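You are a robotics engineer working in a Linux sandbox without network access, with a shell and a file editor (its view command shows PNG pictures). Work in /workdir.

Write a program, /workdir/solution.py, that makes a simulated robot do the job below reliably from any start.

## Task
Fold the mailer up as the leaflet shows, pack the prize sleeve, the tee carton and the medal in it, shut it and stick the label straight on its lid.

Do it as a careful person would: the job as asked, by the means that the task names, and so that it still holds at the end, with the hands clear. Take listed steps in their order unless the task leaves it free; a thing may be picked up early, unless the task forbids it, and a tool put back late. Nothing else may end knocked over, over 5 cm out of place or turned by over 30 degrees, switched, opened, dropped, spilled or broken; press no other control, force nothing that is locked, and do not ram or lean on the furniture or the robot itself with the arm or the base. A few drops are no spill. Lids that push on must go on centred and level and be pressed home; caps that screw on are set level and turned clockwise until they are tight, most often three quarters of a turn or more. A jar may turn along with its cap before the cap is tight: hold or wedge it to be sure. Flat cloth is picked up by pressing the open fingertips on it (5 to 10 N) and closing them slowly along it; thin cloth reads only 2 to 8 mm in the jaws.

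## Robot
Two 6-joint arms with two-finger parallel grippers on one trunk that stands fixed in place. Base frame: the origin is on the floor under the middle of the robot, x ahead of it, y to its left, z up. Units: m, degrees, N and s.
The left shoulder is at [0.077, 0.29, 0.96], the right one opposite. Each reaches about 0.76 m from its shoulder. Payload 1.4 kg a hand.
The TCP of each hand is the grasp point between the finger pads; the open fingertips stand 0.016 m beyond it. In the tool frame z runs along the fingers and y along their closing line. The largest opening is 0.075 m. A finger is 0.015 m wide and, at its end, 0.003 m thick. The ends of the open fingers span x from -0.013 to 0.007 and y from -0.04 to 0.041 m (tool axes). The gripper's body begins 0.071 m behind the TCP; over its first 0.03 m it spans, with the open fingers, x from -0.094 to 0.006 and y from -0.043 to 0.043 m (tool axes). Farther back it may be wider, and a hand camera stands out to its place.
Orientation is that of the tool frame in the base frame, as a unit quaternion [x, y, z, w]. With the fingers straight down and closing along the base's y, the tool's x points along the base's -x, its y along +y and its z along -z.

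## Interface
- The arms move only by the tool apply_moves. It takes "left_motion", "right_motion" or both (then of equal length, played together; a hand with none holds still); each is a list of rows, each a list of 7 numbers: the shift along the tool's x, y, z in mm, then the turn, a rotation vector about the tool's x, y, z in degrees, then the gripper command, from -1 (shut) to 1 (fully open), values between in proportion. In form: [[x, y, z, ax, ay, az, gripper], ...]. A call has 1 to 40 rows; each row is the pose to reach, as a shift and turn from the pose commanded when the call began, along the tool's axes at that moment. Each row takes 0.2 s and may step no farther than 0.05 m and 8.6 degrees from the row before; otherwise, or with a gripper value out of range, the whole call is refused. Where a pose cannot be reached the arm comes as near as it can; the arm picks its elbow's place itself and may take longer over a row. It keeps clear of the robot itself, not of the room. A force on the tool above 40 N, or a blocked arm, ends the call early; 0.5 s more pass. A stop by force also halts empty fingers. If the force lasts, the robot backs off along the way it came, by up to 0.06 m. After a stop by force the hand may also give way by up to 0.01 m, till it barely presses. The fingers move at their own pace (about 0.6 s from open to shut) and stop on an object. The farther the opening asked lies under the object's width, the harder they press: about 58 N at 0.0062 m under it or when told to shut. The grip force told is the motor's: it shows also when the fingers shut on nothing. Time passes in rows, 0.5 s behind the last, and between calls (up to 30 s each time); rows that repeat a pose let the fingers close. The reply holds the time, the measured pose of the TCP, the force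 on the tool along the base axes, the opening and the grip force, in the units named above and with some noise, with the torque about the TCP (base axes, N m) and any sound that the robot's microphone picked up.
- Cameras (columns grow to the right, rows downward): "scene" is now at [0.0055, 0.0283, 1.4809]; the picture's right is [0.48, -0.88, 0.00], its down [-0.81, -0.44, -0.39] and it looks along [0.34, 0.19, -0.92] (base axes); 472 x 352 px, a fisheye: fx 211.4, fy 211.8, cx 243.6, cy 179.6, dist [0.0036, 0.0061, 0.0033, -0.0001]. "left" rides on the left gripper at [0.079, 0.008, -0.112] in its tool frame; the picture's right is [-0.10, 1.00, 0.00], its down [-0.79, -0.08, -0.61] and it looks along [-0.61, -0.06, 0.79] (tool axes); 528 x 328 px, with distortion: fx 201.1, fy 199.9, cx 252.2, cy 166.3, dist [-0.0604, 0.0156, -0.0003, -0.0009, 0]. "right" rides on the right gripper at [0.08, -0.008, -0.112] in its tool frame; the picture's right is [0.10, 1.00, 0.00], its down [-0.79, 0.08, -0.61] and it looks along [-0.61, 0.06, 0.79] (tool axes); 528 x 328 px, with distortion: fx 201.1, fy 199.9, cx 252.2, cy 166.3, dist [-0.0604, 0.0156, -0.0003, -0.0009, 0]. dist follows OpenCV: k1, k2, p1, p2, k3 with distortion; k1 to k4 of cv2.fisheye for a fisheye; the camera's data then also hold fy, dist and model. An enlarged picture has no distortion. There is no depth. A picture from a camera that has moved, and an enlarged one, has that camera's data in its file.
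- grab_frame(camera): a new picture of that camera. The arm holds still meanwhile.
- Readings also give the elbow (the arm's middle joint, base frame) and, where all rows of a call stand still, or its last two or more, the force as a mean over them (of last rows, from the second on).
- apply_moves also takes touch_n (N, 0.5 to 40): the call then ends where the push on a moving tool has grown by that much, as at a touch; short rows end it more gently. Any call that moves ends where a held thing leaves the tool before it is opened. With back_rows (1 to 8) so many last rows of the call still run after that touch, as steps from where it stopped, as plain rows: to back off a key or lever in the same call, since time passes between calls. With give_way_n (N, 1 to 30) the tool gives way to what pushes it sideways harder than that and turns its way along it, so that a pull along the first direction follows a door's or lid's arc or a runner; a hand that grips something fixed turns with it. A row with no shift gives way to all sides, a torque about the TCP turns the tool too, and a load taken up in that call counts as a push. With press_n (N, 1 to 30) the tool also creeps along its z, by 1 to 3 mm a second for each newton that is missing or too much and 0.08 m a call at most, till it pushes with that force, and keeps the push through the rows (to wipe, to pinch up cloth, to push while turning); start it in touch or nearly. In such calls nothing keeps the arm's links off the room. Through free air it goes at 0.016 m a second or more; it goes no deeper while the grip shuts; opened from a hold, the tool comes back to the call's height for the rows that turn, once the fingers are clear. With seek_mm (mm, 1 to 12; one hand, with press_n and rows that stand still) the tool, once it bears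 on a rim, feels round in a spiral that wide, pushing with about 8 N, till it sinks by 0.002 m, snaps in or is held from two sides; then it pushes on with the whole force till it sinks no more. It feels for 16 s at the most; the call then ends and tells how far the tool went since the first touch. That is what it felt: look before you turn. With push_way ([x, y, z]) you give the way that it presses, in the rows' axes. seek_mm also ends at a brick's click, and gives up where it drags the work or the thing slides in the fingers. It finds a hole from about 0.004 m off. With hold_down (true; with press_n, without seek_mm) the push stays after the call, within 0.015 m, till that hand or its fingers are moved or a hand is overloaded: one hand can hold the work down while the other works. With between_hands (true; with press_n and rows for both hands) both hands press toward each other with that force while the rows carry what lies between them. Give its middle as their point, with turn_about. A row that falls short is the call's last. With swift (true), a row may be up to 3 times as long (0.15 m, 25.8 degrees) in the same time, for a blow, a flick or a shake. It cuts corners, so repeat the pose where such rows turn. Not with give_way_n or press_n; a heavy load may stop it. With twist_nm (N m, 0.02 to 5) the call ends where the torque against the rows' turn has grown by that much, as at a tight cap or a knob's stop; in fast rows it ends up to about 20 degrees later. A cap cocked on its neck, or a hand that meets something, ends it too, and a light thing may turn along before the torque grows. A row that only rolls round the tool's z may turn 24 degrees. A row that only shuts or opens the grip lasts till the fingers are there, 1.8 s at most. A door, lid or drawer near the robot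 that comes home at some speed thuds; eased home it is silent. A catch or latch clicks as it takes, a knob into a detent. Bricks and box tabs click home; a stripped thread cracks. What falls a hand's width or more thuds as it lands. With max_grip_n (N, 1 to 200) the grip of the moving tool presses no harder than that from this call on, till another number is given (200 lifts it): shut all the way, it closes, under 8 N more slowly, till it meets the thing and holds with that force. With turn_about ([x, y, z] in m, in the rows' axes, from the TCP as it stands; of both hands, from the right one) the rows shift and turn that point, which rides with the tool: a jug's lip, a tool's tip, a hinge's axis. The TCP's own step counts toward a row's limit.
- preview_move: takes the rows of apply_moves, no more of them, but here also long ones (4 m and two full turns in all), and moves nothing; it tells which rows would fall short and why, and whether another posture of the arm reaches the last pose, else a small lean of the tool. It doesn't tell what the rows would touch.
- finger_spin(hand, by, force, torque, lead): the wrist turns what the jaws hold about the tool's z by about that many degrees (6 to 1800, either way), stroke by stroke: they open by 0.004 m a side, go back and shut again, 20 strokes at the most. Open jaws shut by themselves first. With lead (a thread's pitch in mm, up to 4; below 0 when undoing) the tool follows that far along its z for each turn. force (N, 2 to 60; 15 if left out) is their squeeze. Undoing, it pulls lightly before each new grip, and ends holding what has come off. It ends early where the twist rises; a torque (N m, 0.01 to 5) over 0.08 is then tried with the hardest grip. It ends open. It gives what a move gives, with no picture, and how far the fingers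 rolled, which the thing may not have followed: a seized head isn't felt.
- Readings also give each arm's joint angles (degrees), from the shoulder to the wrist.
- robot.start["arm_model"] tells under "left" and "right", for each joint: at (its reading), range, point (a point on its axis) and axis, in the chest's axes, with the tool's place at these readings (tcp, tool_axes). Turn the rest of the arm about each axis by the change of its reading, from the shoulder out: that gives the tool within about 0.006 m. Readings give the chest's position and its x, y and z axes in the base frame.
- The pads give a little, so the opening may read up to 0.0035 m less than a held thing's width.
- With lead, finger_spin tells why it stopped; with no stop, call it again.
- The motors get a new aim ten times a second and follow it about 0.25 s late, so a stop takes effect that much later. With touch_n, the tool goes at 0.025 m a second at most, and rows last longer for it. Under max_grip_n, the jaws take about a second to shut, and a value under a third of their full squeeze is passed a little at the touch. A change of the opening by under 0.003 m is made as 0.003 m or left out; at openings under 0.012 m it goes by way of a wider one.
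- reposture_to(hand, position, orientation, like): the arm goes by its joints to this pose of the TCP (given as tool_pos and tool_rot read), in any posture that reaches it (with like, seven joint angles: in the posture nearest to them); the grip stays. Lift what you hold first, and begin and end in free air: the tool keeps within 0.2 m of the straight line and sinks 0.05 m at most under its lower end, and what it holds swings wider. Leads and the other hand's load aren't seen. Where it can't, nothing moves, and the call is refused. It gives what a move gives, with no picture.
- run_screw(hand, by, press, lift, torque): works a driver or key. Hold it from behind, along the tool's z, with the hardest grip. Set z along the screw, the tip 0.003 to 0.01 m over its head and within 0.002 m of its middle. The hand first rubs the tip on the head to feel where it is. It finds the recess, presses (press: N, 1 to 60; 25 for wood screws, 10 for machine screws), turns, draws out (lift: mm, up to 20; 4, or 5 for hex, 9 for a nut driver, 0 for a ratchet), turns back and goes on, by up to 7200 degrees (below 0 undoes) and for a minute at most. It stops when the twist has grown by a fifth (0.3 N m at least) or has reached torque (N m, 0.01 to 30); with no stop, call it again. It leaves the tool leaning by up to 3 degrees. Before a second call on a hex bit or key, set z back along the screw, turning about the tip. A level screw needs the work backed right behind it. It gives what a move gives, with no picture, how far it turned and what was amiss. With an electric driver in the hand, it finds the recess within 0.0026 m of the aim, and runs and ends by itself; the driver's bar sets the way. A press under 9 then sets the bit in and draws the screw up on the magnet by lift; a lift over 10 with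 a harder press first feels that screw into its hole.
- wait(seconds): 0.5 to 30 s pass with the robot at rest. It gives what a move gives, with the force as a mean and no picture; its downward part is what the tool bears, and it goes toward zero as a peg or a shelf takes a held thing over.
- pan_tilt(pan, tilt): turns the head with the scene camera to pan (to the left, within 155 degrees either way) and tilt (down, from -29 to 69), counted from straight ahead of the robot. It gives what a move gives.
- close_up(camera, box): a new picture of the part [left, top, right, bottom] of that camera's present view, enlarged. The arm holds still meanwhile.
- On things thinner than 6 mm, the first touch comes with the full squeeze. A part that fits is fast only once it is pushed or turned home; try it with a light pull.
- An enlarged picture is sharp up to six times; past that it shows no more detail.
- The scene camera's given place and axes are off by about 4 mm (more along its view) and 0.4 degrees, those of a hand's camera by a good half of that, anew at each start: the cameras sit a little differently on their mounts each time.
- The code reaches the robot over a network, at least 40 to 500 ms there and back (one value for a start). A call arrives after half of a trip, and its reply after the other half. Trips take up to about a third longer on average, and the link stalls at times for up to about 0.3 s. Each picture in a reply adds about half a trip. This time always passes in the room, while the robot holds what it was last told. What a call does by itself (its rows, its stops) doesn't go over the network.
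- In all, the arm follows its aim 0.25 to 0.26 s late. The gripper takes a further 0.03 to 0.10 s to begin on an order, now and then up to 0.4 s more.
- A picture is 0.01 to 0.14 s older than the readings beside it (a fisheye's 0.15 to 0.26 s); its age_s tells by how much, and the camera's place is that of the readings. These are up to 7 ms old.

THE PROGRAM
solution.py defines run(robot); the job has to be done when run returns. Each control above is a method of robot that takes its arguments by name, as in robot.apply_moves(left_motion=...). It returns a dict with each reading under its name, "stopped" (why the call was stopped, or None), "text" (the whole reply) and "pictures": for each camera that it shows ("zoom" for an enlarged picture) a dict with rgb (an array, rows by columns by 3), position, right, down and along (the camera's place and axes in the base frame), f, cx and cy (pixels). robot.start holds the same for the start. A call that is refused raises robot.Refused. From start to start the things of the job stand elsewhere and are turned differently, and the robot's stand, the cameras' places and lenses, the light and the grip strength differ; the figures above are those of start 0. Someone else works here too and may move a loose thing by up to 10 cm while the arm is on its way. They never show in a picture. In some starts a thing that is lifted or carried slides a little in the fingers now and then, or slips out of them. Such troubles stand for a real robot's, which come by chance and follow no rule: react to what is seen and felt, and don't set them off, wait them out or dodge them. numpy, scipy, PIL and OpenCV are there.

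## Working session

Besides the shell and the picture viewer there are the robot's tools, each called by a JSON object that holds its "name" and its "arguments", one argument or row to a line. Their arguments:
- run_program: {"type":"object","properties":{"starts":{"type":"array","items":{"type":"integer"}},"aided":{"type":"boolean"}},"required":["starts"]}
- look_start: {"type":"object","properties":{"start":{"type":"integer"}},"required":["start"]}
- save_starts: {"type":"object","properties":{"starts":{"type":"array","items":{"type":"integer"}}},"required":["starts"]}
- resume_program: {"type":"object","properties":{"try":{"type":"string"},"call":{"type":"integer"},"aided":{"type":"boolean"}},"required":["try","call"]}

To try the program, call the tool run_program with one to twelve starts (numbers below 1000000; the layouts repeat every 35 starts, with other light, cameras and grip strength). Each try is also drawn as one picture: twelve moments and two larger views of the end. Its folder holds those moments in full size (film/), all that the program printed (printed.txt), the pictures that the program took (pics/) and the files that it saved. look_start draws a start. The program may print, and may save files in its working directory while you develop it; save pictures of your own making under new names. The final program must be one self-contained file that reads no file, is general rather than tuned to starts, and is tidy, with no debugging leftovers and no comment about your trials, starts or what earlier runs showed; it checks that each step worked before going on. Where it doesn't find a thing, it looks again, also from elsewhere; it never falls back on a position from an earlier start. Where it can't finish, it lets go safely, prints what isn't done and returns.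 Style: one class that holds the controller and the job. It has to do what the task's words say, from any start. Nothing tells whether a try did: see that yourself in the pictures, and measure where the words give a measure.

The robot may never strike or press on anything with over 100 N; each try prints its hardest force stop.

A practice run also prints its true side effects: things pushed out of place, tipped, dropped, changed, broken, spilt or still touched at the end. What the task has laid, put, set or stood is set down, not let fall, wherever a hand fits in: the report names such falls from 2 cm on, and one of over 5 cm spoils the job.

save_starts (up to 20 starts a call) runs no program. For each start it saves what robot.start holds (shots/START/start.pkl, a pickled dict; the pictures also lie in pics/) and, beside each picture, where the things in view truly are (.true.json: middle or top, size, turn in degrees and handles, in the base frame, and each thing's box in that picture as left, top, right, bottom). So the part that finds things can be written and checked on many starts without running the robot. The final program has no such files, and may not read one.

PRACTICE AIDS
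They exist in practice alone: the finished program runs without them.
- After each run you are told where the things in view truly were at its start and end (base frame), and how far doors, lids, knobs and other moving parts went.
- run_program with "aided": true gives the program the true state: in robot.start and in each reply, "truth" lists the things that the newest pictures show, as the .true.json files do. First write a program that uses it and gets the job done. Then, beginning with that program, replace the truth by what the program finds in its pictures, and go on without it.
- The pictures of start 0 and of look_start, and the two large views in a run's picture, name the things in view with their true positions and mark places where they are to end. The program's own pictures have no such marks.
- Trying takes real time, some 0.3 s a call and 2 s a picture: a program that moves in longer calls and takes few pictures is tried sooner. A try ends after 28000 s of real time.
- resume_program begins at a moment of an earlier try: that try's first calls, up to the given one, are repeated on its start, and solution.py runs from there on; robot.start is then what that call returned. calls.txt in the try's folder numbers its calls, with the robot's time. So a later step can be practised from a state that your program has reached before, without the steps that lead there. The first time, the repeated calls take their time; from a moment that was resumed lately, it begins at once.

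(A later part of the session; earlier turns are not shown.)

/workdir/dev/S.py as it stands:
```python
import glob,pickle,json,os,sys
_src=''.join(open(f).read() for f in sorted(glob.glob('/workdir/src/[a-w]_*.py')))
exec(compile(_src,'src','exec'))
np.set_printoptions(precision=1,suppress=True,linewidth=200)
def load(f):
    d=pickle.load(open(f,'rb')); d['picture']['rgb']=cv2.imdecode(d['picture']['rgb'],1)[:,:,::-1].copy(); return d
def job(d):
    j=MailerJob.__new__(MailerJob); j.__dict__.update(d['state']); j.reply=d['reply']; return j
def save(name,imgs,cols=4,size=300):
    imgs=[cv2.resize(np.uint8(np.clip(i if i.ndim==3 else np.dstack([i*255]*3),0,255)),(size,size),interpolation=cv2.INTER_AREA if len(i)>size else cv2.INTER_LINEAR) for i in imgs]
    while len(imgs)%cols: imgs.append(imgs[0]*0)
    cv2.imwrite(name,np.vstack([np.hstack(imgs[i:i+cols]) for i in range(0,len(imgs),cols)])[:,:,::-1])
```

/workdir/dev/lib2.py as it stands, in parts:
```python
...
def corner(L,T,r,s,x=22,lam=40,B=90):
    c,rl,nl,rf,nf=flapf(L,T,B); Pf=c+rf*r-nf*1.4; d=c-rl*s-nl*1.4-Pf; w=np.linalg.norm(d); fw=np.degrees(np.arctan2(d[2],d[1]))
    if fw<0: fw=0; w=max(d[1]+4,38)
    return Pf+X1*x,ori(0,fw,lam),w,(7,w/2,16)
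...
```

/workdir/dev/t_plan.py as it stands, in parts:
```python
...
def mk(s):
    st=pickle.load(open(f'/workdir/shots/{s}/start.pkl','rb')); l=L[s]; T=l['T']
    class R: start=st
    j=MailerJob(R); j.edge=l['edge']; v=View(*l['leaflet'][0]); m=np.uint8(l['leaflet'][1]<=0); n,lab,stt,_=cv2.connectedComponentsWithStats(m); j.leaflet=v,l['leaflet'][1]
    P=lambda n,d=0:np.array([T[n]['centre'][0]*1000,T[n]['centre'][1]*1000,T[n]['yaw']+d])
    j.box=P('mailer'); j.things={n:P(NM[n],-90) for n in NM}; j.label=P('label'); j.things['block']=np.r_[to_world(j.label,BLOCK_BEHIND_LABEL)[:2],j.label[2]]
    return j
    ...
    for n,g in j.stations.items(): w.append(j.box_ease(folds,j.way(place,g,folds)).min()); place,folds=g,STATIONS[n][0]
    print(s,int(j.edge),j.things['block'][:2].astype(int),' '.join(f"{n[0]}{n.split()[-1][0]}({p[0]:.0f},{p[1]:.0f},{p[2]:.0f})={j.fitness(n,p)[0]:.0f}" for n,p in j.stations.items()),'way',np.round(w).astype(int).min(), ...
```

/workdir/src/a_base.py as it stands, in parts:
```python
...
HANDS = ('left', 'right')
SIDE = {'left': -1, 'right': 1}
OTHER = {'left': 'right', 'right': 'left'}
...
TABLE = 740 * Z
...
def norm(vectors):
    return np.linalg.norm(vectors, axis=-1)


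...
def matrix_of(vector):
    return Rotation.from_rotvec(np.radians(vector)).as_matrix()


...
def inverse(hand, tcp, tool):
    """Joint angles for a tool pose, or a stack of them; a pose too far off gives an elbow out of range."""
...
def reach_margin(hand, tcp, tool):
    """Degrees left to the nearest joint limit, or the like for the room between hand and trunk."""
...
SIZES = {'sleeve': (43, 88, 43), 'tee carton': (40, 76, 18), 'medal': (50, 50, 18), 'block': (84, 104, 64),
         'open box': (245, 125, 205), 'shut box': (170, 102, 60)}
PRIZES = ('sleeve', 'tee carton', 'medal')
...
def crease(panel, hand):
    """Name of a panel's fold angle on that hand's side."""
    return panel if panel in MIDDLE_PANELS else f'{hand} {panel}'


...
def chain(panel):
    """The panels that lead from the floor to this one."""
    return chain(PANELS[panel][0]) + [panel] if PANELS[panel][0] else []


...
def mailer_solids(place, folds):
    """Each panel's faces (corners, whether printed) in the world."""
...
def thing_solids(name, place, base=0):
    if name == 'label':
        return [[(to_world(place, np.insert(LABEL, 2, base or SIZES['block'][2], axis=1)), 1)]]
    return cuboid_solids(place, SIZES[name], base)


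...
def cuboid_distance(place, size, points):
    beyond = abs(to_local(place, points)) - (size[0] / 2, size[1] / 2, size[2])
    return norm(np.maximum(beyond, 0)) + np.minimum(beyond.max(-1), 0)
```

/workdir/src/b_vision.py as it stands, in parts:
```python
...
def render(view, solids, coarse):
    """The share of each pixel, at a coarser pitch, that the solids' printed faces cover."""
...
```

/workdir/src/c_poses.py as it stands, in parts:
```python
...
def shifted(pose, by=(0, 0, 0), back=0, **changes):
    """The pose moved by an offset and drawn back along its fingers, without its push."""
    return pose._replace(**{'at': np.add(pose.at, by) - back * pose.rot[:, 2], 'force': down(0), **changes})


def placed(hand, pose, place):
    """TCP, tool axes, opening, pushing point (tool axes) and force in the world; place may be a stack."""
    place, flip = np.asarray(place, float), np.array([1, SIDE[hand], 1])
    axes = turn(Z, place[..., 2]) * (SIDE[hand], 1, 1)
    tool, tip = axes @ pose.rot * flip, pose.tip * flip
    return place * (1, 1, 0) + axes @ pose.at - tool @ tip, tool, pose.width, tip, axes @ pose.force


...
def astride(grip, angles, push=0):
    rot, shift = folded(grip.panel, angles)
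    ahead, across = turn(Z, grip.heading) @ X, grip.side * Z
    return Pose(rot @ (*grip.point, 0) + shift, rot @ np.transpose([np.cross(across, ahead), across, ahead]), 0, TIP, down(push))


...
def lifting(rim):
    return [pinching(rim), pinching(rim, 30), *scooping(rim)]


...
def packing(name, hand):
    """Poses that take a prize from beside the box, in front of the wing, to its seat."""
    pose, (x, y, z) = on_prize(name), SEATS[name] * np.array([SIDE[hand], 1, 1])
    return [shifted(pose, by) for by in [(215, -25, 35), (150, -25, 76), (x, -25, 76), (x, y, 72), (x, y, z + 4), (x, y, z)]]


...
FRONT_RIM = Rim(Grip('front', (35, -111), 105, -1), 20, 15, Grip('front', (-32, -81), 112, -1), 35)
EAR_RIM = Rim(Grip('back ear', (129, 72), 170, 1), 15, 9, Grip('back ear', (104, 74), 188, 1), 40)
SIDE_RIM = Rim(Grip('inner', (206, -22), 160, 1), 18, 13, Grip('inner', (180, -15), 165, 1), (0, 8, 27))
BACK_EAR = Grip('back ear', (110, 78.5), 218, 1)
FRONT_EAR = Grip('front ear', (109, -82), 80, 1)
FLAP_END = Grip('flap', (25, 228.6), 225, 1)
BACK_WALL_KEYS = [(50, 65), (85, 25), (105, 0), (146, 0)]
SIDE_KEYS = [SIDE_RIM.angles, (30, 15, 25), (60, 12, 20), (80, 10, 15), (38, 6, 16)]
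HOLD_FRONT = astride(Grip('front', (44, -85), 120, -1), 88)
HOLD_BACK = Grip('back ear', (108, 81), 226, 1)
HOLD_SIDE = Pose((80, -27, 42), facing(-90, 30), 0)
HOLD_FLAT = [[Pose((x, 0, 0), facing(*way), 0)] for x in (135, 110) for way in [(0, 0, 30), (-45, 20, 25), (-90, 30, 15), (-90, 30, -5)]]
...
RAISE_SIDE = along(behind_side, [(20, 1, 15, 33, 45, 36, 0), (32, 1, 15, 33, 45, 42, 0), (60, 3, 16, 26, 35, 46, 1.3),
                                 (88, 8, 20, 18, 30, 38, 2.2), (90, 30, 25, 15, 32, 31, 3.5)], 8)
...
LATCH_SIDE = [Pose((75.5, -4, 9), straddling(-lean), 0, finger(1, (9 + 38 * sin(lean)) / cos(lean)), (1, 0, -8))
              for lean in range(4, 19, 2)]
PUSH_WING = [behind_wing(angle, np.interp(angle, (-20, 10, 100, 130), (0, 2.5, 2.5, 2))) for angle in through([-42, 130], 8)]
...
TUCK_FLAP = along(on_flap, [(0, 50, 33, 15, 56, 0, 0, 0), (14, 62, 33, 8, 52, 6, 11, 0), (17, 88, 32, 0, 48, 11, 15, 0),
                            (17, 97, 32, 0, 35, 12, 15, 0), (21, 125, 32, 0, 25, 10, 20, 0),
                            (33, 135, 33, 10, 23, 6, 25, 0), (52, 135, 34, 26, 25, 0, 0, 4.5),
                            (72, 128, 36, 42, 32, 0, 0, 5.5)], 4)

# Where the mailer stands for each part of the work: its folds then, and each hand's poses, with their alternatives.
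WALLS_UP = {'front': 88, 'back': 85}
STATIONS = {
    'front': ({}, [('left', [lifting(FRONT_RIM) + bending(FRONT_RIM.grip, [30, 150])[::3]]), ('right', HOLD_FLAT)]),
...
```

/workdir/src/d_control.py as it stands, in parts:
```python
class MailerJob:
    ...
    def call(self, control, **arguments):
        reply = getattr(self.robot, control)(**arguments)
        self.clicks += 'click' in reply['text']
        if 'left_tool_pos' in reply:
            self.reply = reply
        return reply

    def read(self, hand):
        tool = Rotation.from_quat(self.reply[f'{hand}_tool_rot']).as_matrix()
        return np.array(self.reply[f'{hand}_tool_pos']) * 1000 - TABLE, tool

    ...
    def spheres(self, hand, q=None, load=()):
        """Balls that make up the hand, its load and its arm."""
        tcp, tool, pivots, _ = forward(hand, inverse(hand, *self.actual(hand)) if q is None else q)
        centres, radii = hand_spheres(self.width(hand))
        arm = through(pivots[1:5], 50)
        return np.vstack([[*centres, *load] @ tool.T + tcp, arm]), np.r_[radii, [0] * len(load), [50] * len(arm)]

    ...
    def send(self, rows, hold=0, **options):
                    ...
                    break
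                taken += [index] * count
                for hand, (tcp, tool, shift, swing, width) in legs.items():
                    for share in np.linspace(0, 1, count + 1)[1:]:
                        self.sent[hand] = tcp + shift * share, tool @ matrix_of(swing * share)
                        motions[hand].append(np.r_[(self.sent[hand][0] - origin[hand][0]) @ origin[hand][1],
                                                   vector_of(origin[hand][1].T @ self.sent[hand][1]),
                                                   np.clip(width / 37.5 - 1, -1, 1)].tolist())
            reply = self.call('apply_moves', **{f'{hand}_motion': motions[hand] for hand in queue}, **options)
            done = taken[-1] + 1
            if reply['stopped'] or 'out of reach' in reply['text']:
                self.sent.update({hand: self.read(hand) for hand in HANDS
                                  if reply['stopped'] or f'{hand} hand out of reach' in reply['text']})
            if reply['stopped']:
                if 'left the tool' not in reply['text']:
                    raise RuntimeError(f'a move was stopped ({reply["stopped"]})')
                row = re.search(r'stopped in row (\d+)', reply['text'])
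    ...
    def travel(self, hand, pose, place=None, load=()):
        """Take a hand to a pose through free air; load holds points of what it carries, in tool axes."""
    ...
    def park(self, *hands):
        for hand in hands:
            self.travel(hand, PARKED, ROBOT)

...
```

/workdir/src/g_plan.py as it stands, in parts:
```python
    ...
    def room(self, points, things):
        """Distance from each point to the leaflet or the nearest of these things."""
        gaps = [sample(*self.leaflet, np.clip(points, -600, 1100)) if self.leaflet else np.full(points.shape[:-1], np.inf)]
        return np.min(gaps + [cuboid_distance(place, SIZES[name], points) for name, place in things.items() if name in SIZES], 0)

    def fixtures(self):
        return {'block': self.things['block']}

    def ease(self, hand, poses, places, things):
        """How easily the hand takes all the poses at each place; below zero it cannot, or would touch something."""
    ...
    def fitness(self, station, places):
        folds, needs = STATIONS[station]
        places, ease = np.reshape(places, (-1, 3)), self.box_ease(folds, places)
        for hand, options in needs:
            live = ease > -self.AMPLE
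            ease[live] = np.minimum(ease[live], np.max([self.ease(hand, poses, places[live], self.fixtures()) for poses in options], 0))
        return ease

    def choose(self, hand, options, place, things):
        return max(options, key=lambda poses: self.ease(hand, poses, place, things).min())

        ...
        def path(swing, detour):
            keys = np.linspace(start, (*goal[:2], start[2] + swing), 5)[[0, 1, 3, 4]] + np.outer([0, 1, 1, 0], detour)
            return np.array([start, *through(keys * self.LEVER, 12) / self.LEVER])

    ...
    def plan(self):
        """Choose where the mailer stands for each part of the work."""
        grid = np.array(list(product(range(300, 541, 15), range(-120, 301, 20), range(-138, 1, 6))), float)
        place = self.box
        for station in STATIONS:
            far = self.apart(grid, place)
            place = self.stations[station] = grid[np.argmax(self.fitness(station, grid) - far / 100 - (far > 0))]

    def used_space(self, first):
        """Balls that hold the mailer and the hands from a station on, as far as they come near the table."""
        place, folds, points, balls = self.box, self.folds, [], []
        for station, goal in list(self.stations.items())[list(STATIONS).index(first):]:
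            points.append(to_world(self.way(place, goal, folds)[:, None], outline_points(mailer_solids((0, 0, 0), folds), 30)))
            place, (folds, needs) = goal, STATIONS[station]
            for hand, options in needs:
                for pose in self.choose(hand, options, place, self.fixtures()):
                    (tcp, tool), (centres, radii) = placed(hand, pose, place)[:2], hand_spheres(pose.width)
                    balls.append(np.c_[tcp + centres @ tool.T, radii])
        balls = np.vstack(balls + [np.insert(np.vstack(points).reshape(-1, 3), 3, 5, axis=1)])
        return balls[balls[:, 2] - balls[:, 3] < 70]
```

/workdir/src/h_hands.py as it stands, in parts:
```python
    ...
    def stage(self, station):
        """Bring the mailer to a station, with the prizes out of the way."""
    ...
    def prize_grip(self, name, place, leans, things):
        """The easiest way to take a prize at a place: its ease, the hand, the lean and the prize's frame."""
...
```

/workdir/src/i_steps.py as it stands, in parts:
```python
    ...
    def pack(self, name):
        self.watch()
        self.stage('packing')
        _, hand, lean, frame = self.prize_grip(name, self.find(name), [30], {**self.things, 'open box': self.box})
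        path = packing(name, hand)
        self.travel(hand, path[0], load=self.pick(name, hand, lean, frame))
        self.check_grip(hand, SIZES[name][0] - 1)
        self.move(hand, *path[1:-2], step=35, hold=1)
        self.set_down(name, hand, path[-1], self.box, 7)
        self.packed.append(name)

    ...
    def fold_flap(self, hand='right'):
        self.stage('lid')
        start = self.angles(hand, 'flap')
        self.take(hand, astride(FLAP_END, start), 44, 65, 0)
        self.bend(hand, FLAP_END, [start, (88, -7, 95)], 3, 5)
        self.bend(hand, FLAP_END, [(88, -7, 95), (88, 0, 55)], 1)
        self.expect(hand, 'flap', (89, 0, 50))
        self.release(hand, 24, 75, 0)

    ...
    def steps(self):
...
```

```bash
cd /workdir && cat > /tmp/a.py <<'E'
import sys; sys.path.insert(0,'/workdir/dev')
from t_plan import *
j=mk(12)
for n,p in zip(STATIONS,[(430,60,-34),(430,60,-38),(410,50,-100),(410,50,-94),(410,60,-76),(410,40,-90),(410,60,-90),(410,60,-90),(410,60,-90)]):
    out=[]
    for h,opts in STATIONS[n][1]:
        poses=j.choose(h,opts,p,j.fixtures()); e=[j.ease(h,[x],p,j.fixtures())[0] for x in poses]; i=np.argmin(e); out.append(f'{h} {min(e):.0f} pose {i}/{len(e)} q={inverse(h,*placed(h,poses[i],p)[:2]).round()}')
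    print(n,p,out)
poses=STATIONS['lid'][1][0][1][0]
for p in [(410,60,-90),(380,60,-90),(380,0,-100),(420,0,-100),(450,0,-100)]: print(p,np.array([reach_margin('right',*placed('right',x,p)[:2]) for x in poses]).round())
E
python3 /tmp/a.py
```

```text
front (430, 60, -34) ['left 9 pose 0/13 q=[ 44.  41. 102.  22.  95.   9.]', 'right 9 pose 0/1 q=[ 24.  72.  46.  45.  62. -32.]']
ear (430, 60, -38) ['left 9 pose 1/13 q=[ 22.  62.  63.  79. 107.  76.]', 'right 9 pose 0/1 q=[ 23.  66.  56.  38.  63. -28.]']
back (410, 50, -100) ['left 9 pose 0/14 q=[ 14.  43.  91.  32.  67. -16.]']
left ears (410, 50, -94) ['left -1 pose 6/13 q=[ 23.  24. 121.  36. 100. 119.]', 'right 9 pose 0/1 q=[ 26.  37. 113.  14.  64. -57.]']
right ears (410, 60, -76) ['right -3 pose 6/13 q=[ 36.  36. 101.  44. 100. 121.]', 'left 9 pose 0/1 q=[ 11.  28. 130.   9.  63. -62.]']
left side (410, 40, -90) ['left 9 pose 0/20 q=[ 15.  27. 129.   4.  93.  15.]', 'right 9 pose 0/2 q=[ 40.  32. 111.  16.  69. -47.]']
right side (410, 60, -90) ['right 9 pose 0/20 q=[ 31.  33. 118.  11.  99.  30.]', 'left 9 pose 0/2 q=[ 26.  23. 124.  17.  64. -61.]']
packing (410, 60, -90) ['left 9 pose 0/11 q=[  5.   8. 140.   2.  93.   5.]', 'right 9 pose 0/11 q=[ 28.  15. 131.   8. 104.  25.]']
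lid (410, 60, -90) ['right 0 pose 8/9 q=[ 46.  43. 138. -88.  91. -87.]']
(410, 60, -90) [58. 52. 59. 37. 29. 31. 49. 39.  0.]
(380, 60, -90) [61. 56. 60. 31. 24. 37. 54. 34. -4.]
(380, 0, -100) [ 56.  55.  48.  21.  15.  44.  55.  23. -12.]
(420, 0, -100) [63. 58. 58. 28. 21. 39. 54. 30. -6.]
(450, 0, -100) [60. 55. 59. 34. 27. 35. 52. 36. -2.]
```

```bash
cd /workdir && python3 - <<'E'
p='src/c_poses.py'; s=open(p).read()
a=s.index("# Where the mailer stands")
s=s[:a]+'''

def stations():
    """For each part of the work: the mailer's folds, and each hand's key poses with their alternatives."""
    def held(grip, *keys):
        return [astride(grip, angles) for angles in keys]

    walls = {'front': 88, 'back': 85}
    tray = dict(walls, **{f'{hand} {panel}': 90 for hand in HANDS for panel in chain('inner')})
    ears = held(BACK_EAR, (83, -10), (76, 60), (76, 126)) + held(FRONT_EAR, (86, -15), (86, 60), (86, 135))
    side = lifting(SIDE_RIM) + held(SIDE_RIM.grip, *SIDE_KEYS) + RAISE_SIDE[::3] + LATCH_SIDE[::7]
    flap = held(FLAP_END, (88, 0, 0), (88, -7, 85)) + [shifted(astride(FLAP_END, (88, 0, 55)), back=75)]
    return {
        'front': ({}, [('left', [lifting(FRONT_RIM) + held(FRONT_RIM.grip, 35, 70, 110, 150)]), ('right', HOLD_FLAT)]),
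        'ear': ({'front': 88}, [('left', [lifting(EAR_RIM) + held(EAR_RIM.grip, 40, 110) + held(BACK_EAR, (0, 65), (35, 65))]),
                                ('right', HOLD_FLAT)]),
        'back': ({'front': 88, 'back': 40}, [('left', [held(BACK_EAR, *BACK_WALL_KEYS, (83, 0))])]),
        **{f'{hand} ears': (walls, [(hand, [ears]), (OTHER[hand], HOLD_FLAT)]) for hand in HANDS},
        **{f'{hand} side': (walls, [(hand, [side]), (OTHER[hand], [[HOLD_FRONT, astride(HOLD_BACK, (85, 82))]])]) for hand in HANDS},
        'packing': (tray, [(hand, [packing('sleeve', hand) + [HOLD_SIDE] + PUSH_WING[::7]]) for hand in HANDS]
                    + [('right', [flap + TUCK_FLAP[::12] + TUCK_FLAP[-1:]])]),
    }


STATIONS = stations()


'''
s=s.replace("5.5)], 4)\n\n\n\ndef","5.5)], 4)\n\n\ndef")
open(p,'w').write(s)
p='src/i_steps.py'; s=open(p).read()
s=s.replace("self.stage('lid')","self.stage('packing')")
open(p,'w').write(s)
E
cat > dev/dry3.py <<'E'
# plays the whole job on the program's own belief; reports reach, clearances and time
import sys,time,traceback; sys.path.insert(0,'/workdir/dev')
from t_plan import *
class Dry(MailerJob):
    def call(s,c,**k):
        r=s.reply=dict(s.reply); r['text']=''; r['stopped']=None; s.n+=1
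        if c=='apply_moves':
            start={h:s.read(h) for h in HANDS}; n=max(len(k.get(h+'_motion',[])) for h in HANDS); assert n<=40
            for i in range(n):
                for h in HANDS:
                    if h+'_motion' in k:
                        w=k[h+'_motion'][i]; p,R=start[h]; r[h+'_tool_pos']=(p+R@w[:3]+TABLE)/1000; r[h+'_tool_rot']=Rotation.from_matrix(R@matrix_of(w[3:6])).as_quat(); r[h+'_width']=max((w[6]+1)*.0375,.002)
                if i%2==0 or i==n-1:
                    B={h:s.spheres(h) for h in HANDS}; m=s.worst.setdefault(s.step,{})
                    v={'arms':(norm(B['left'][0][:,None]-B['right'][0])-B['left'][1][:,None]-B['right'][1]).min(),'reach':min(reach_margin(h,*s.read(h)) for h in HANDS)}
                    if 'block' in s.things and 'label' not in s.step: v['fix']=min((s.room(c_,s.fixtures())-r_).min() for c_,r_ in B.values())
                    for a,b in v.items(): m[a]=min(m.get(a,99),b)
            r['time_s']+=n*.2+.8
        else: r['time_s']+=k.get('seconds',.5)
        return r
    def watch(s,d=None): s.pics+=1
    def approach(s,h,p): s.travel(h,p); s.pics+=1
    def measure(s,n,near,*a,**k): s.pics+=1; return np.array(near)
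    def check_grip(s,*a): pass
    def pinch(s,h,rim): super().pinch(h,rim); s.folds[crease(rim.grip.panel,h)]=15
    def overview(s):
        s.pics+=1; v=s.leaflet[0]; x=v.corner[0]+np.arange(len(v.seen))*3; y=v.corner[1]+np.arange(len(v.seen))*3; rgb=np.zeros(v.rgb.shape,np.float32)+(100,75,55)
        for n,c in dict(zip(PRIZES+('block',),[(80,35,100),(180,70,25),(140,100,20),(50,50,50)])).items():
            if n in s.things: rgb[render(v,thing_solids(n,s.things[n]),1)>.5]=c
        rgb[render(v,mailer_solids(s.box,s.folds),1)>.5]=(50,100,55)
        return v._replace(rgb=np.float32(rgb),seen=np.float32((x>s.edge)&(s.leaflet[1]>4)&(abs(y-s.y0)<590)[:,None]))
    def survey(s): s.park(*sorted(HANDS,key=lambda h:SIDE[h]*s.read(h)[0][1])); s.plan()
    def calibrate(s,h): pass
    def shift(s,n,used):
        a=s.things[n]; g=s.prize_grip(n,a,(30,15,45,0,58),s.things); super().shift(n,used); b=s.things[n]
        s.out.append(f"{s.step[12:17]}:{n[:3]} e{g[0]:.0f} l{g[2]} ->({b[0]:.0f},{b[1]:.0f}) gap{np.min(cuboid_distance(b,SIZES[n],used[:,:3])-used[:,3]):.0f}")
for i in map(int,sys.argv[1:]):
    j=mk(i); j.__class__=Dry; j.n=j.pics=0; j.worst={}; j.out=[]; j.y0=j.box[1]; t=time.time()
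    for j.step,f in j.steps().items():
        try: f()
        except RuntimeError as e: j.out.append(f'{j.step}: {e}')
    print(i,' '.join(f"({p[0]:.0f},{p[1]:.0f},{p[2]:.0f})={j.fitness(n,p)[0]:.0f}".replace('=9','') for n,p in j.stations.items()),f"calls {j.n} pics {j.pics} {j.reply['time_s']:.0f}s cpu {time.time()-t:.0f}")
    print('   ',' | '.join(j.out),'##',' '.join(f'{k.split(" ",2)[2]}:{a}={b:.0f}' for k,m in j.worst.items() for a,b in m.items() if b<(0.5 if a=='reach' else 6)),flush=True)
E
python3 dev/dry3.py 12
```

```text
Traceback (most recent call last):
  File "/workdir/dev/dry3.py", line 40, in <module>
    try: f()
         ~^^
  File "src", line 1458, in fold
  File "src", line 1277, in fold_front
  File "src", line 1144, in stage
  File "src", line 1217, in clear_way
  File "src", line 1053, in used_space
ValueError: all the input array dimensions except for the concatenation axis must match exactly, but along dimension 1, the array at index 0 has size 342 and the array at index 3 has size 338
```

```bash
cd /workdir && sed -i 's/            points.append(to_world(self.way(place, goal, folds)\[:, None\]/            points.extend(to_world(self.way(place, goal, folds)[:, None]/; s/np.insert(np.vstack(points).reshape(-1, 3), 3, 5, axis=1)/np.insert(np.vstack(points), 3, 5, axis=1)/' src/g_plan.py && python3 dev/dry3.py 12
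```

```text
12 (420,60,-48) (405,80,-54) (435,100,-84) (375,60,-102)=2 (360,-20,-72)=2 (360,-20,-90) (360,-20,-90) (375,0,-78) calls 285 pics 87 876s cpu 47
    front:med e9 l30 ->(460,-300) gap33 | front:tee e9 l30 ->(500,440) gap35 | front:sle e9 l30 ->(620,380) gap54 ## label on:arms=-12
```

```bash
cd /workdir && cat > /tmp/a.py <<'E'
import sys; sys.path.insert(0,'/workdir/dev')
from t_plan import *
for p in [(410,50,-94),(405,60,-102),(420,100,-96),(465,180,-84),(360,40,-102)]:
  print(p)
  for g,w in((BACK_EAR,76),(FRONT_EAR,86),(FRONT_EAR._replace(heading=95),86),(FRONT_EAR._replace(heading=65),86),(BACK_EAR._replace(heading=230),76)):
    print('  ',g.panel,g.heading,[(a,int(reach_margin('left',*placed('left',astride(g,(w,a)),p)[:2])),int(inverse('left',*placed('left',astride(g,(w,a)),p)[:2])[5])) for a in(-15,-5,5,60,120,135,145)])
E
python3 /tmp/a.py
```

```text
(410, 50, -94)
   back ear 218 [(-15, -15, -113), (-5, 12, -98), (5, 33, -82), (60, 34, -9), (120, 50, 54), (135, 41, 75), (145, 23, 89)]
   front ear 80 [(-15, -7, 125), (-5, 3, 114), (5, 13, 104), (60, 49, 49), (120, 52, -4), (135, 52, -17), (145, 51, -26)]
   front ear 95 [(-15, 1, 116), (-5, 12, 105), (5, 22, 95), (60, 45, 44), (120, 38, -3), (135, 39, -15), (145, 40, -23)]
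   front ear 65 [(-15, -16, 134), (-5, -6, 124), (5, 3, 114), (60, 38, 53), (120, 33, -4), (135, 34, -18), (145, 34, -28)]
   back ear 230 [(-15, -2, -104), (-5, 15, -91), (5, 30, -78), (60, 48, -11), (120, 53, 53), (135, 36, 71), (145, 23, 84)]
(405, 60, -102)
   back ear 218 [(-15, -38, -121), (-5, -9, -108), (5, 15, -93), (60, 38, -18), (120, 51, 43), (135, 45, 63), (145, 36, 77)]
   front ear 80 [(-15, 4, 113), (-5, 15, 102), (5, 25, 92), (60, 49, 39), (120, 51, -13), (135, 50, -27), (145, 50, -36)]
   front ear 95 [(-15, 13, 104), (-5, 23, 94), (5, 33, 84), (60, 43, 35), (120, 39, -12), (135, 41, -24), (145, 42, -32)]
   front ear 65 [(-15, -5, 123), (-5, 5, 112), (5, 16, 101), (60, 35, 42), (120, 33, -14), (135, 34, -29), (145, 35, -39)]
   back ear 230 [(-15, -25, -112), (-5, 0, -100), (5, 17, -88), (60, 52, -20), (120, 59, 44), (135, 44, 62), (145, 31, 74)]
(420, 100, -96)
   back ear 218 [(-15, -35, -121), (-5, -5, -108), (5, 17, -94), (60, 36, -18), (120, 49, 43), (135, 45, 63), (145, 37, 78)]
   front ear 80 [(-15, 4, 113), (-5, 15, 102), (5, 25, 92), (60, 47, 39), (120, 49, -13), (135, 48, -27), (145, 47, -36)]
   front ear 95 [(-15, 13, 104), (-5, 24, 93), (5, 34, 83), (60, 44, 35), (120, 40, -12), (135, 42, -23), (145, 43, -32)]
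   front ear 65 [(-15, -5, 123), (-5, 5, 112), (5, 15, 102), (60, 33, 42), (120, 31, -14), (135, 32, -29), (145, 33, -39)]
   back ear 230 [(-15, -22, -112), (-5, 3, -101), (5, 19, -88), (60, 50, -20), (120, 60, 44), (135, 45, 62), (145, 33, 74)]
(465, 180, -84)
   back ear 218 [(-15, -39, -121), (-5, -12, -108), (5, 14, -94), (60, 39, -18), (120, 52, 43), (135, 45, 62), (145, 36, 77)]
   front ear 80 [(-15, 5, 112), (-5, 15, 102), (5, 25, 92), (60, 50, 39), (120, 52, -14), (135, 51, -27), (145, 50, -36)]
   front ear 95 [(-15, 13, 104), (-5, 24, 93), (5, 34, 83), (60, 43, 35), (120, 39, -12), (135, 40, -24), (145, 42, -32)]
   front ear 65 [(-15, -4, 122), (-5, 5, 112), (5, 16, 101), (60, 36, 41), (120, 34, -15), (135, 35, -29), (145, 36, -39)]
   back ear 230 [(-15, -26, -112), (-5, -1, -100), (5, 16, -88), (60, 53, -20), (120, 59, 43), (135, 44, 61), (145, 31, 74)]
(360, 40, -102)
   back ear 218 [(-15, -9, -117), (-5, 10, -104), (5, 28, -89), (60, 28, -13), (120, 47, 51), (135, 45, 71), (145, 31, 86)]
   front ear 80 [(-15, -2, 120), (-5, 8, 109), (5, 18, 99), (60, 41, 45), (120, 43, -7), (135, 43, -20), (145, 42, -29)]
   front ear 95 [(-15, 7, 110), (-5, 18, 99), (5, 28, 89), (60, 48, 40), (120, 43, -6), (135, 44, -18), (145, 45, -25)]
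   front ear 65 [(-15, -12, 130), (-5, -2, 120), (5, 8, 109), (60, 29, 49), (120, 25, -8), (135, 26, -22), (145, 27, -32)]
   back ear 230 [(-15, 1, -108), (-5, 16, -96), (5, 29, -83), (60, 41, -15), (120, 56, 50), (135, 43, 68), (145, 32, 81)]
```

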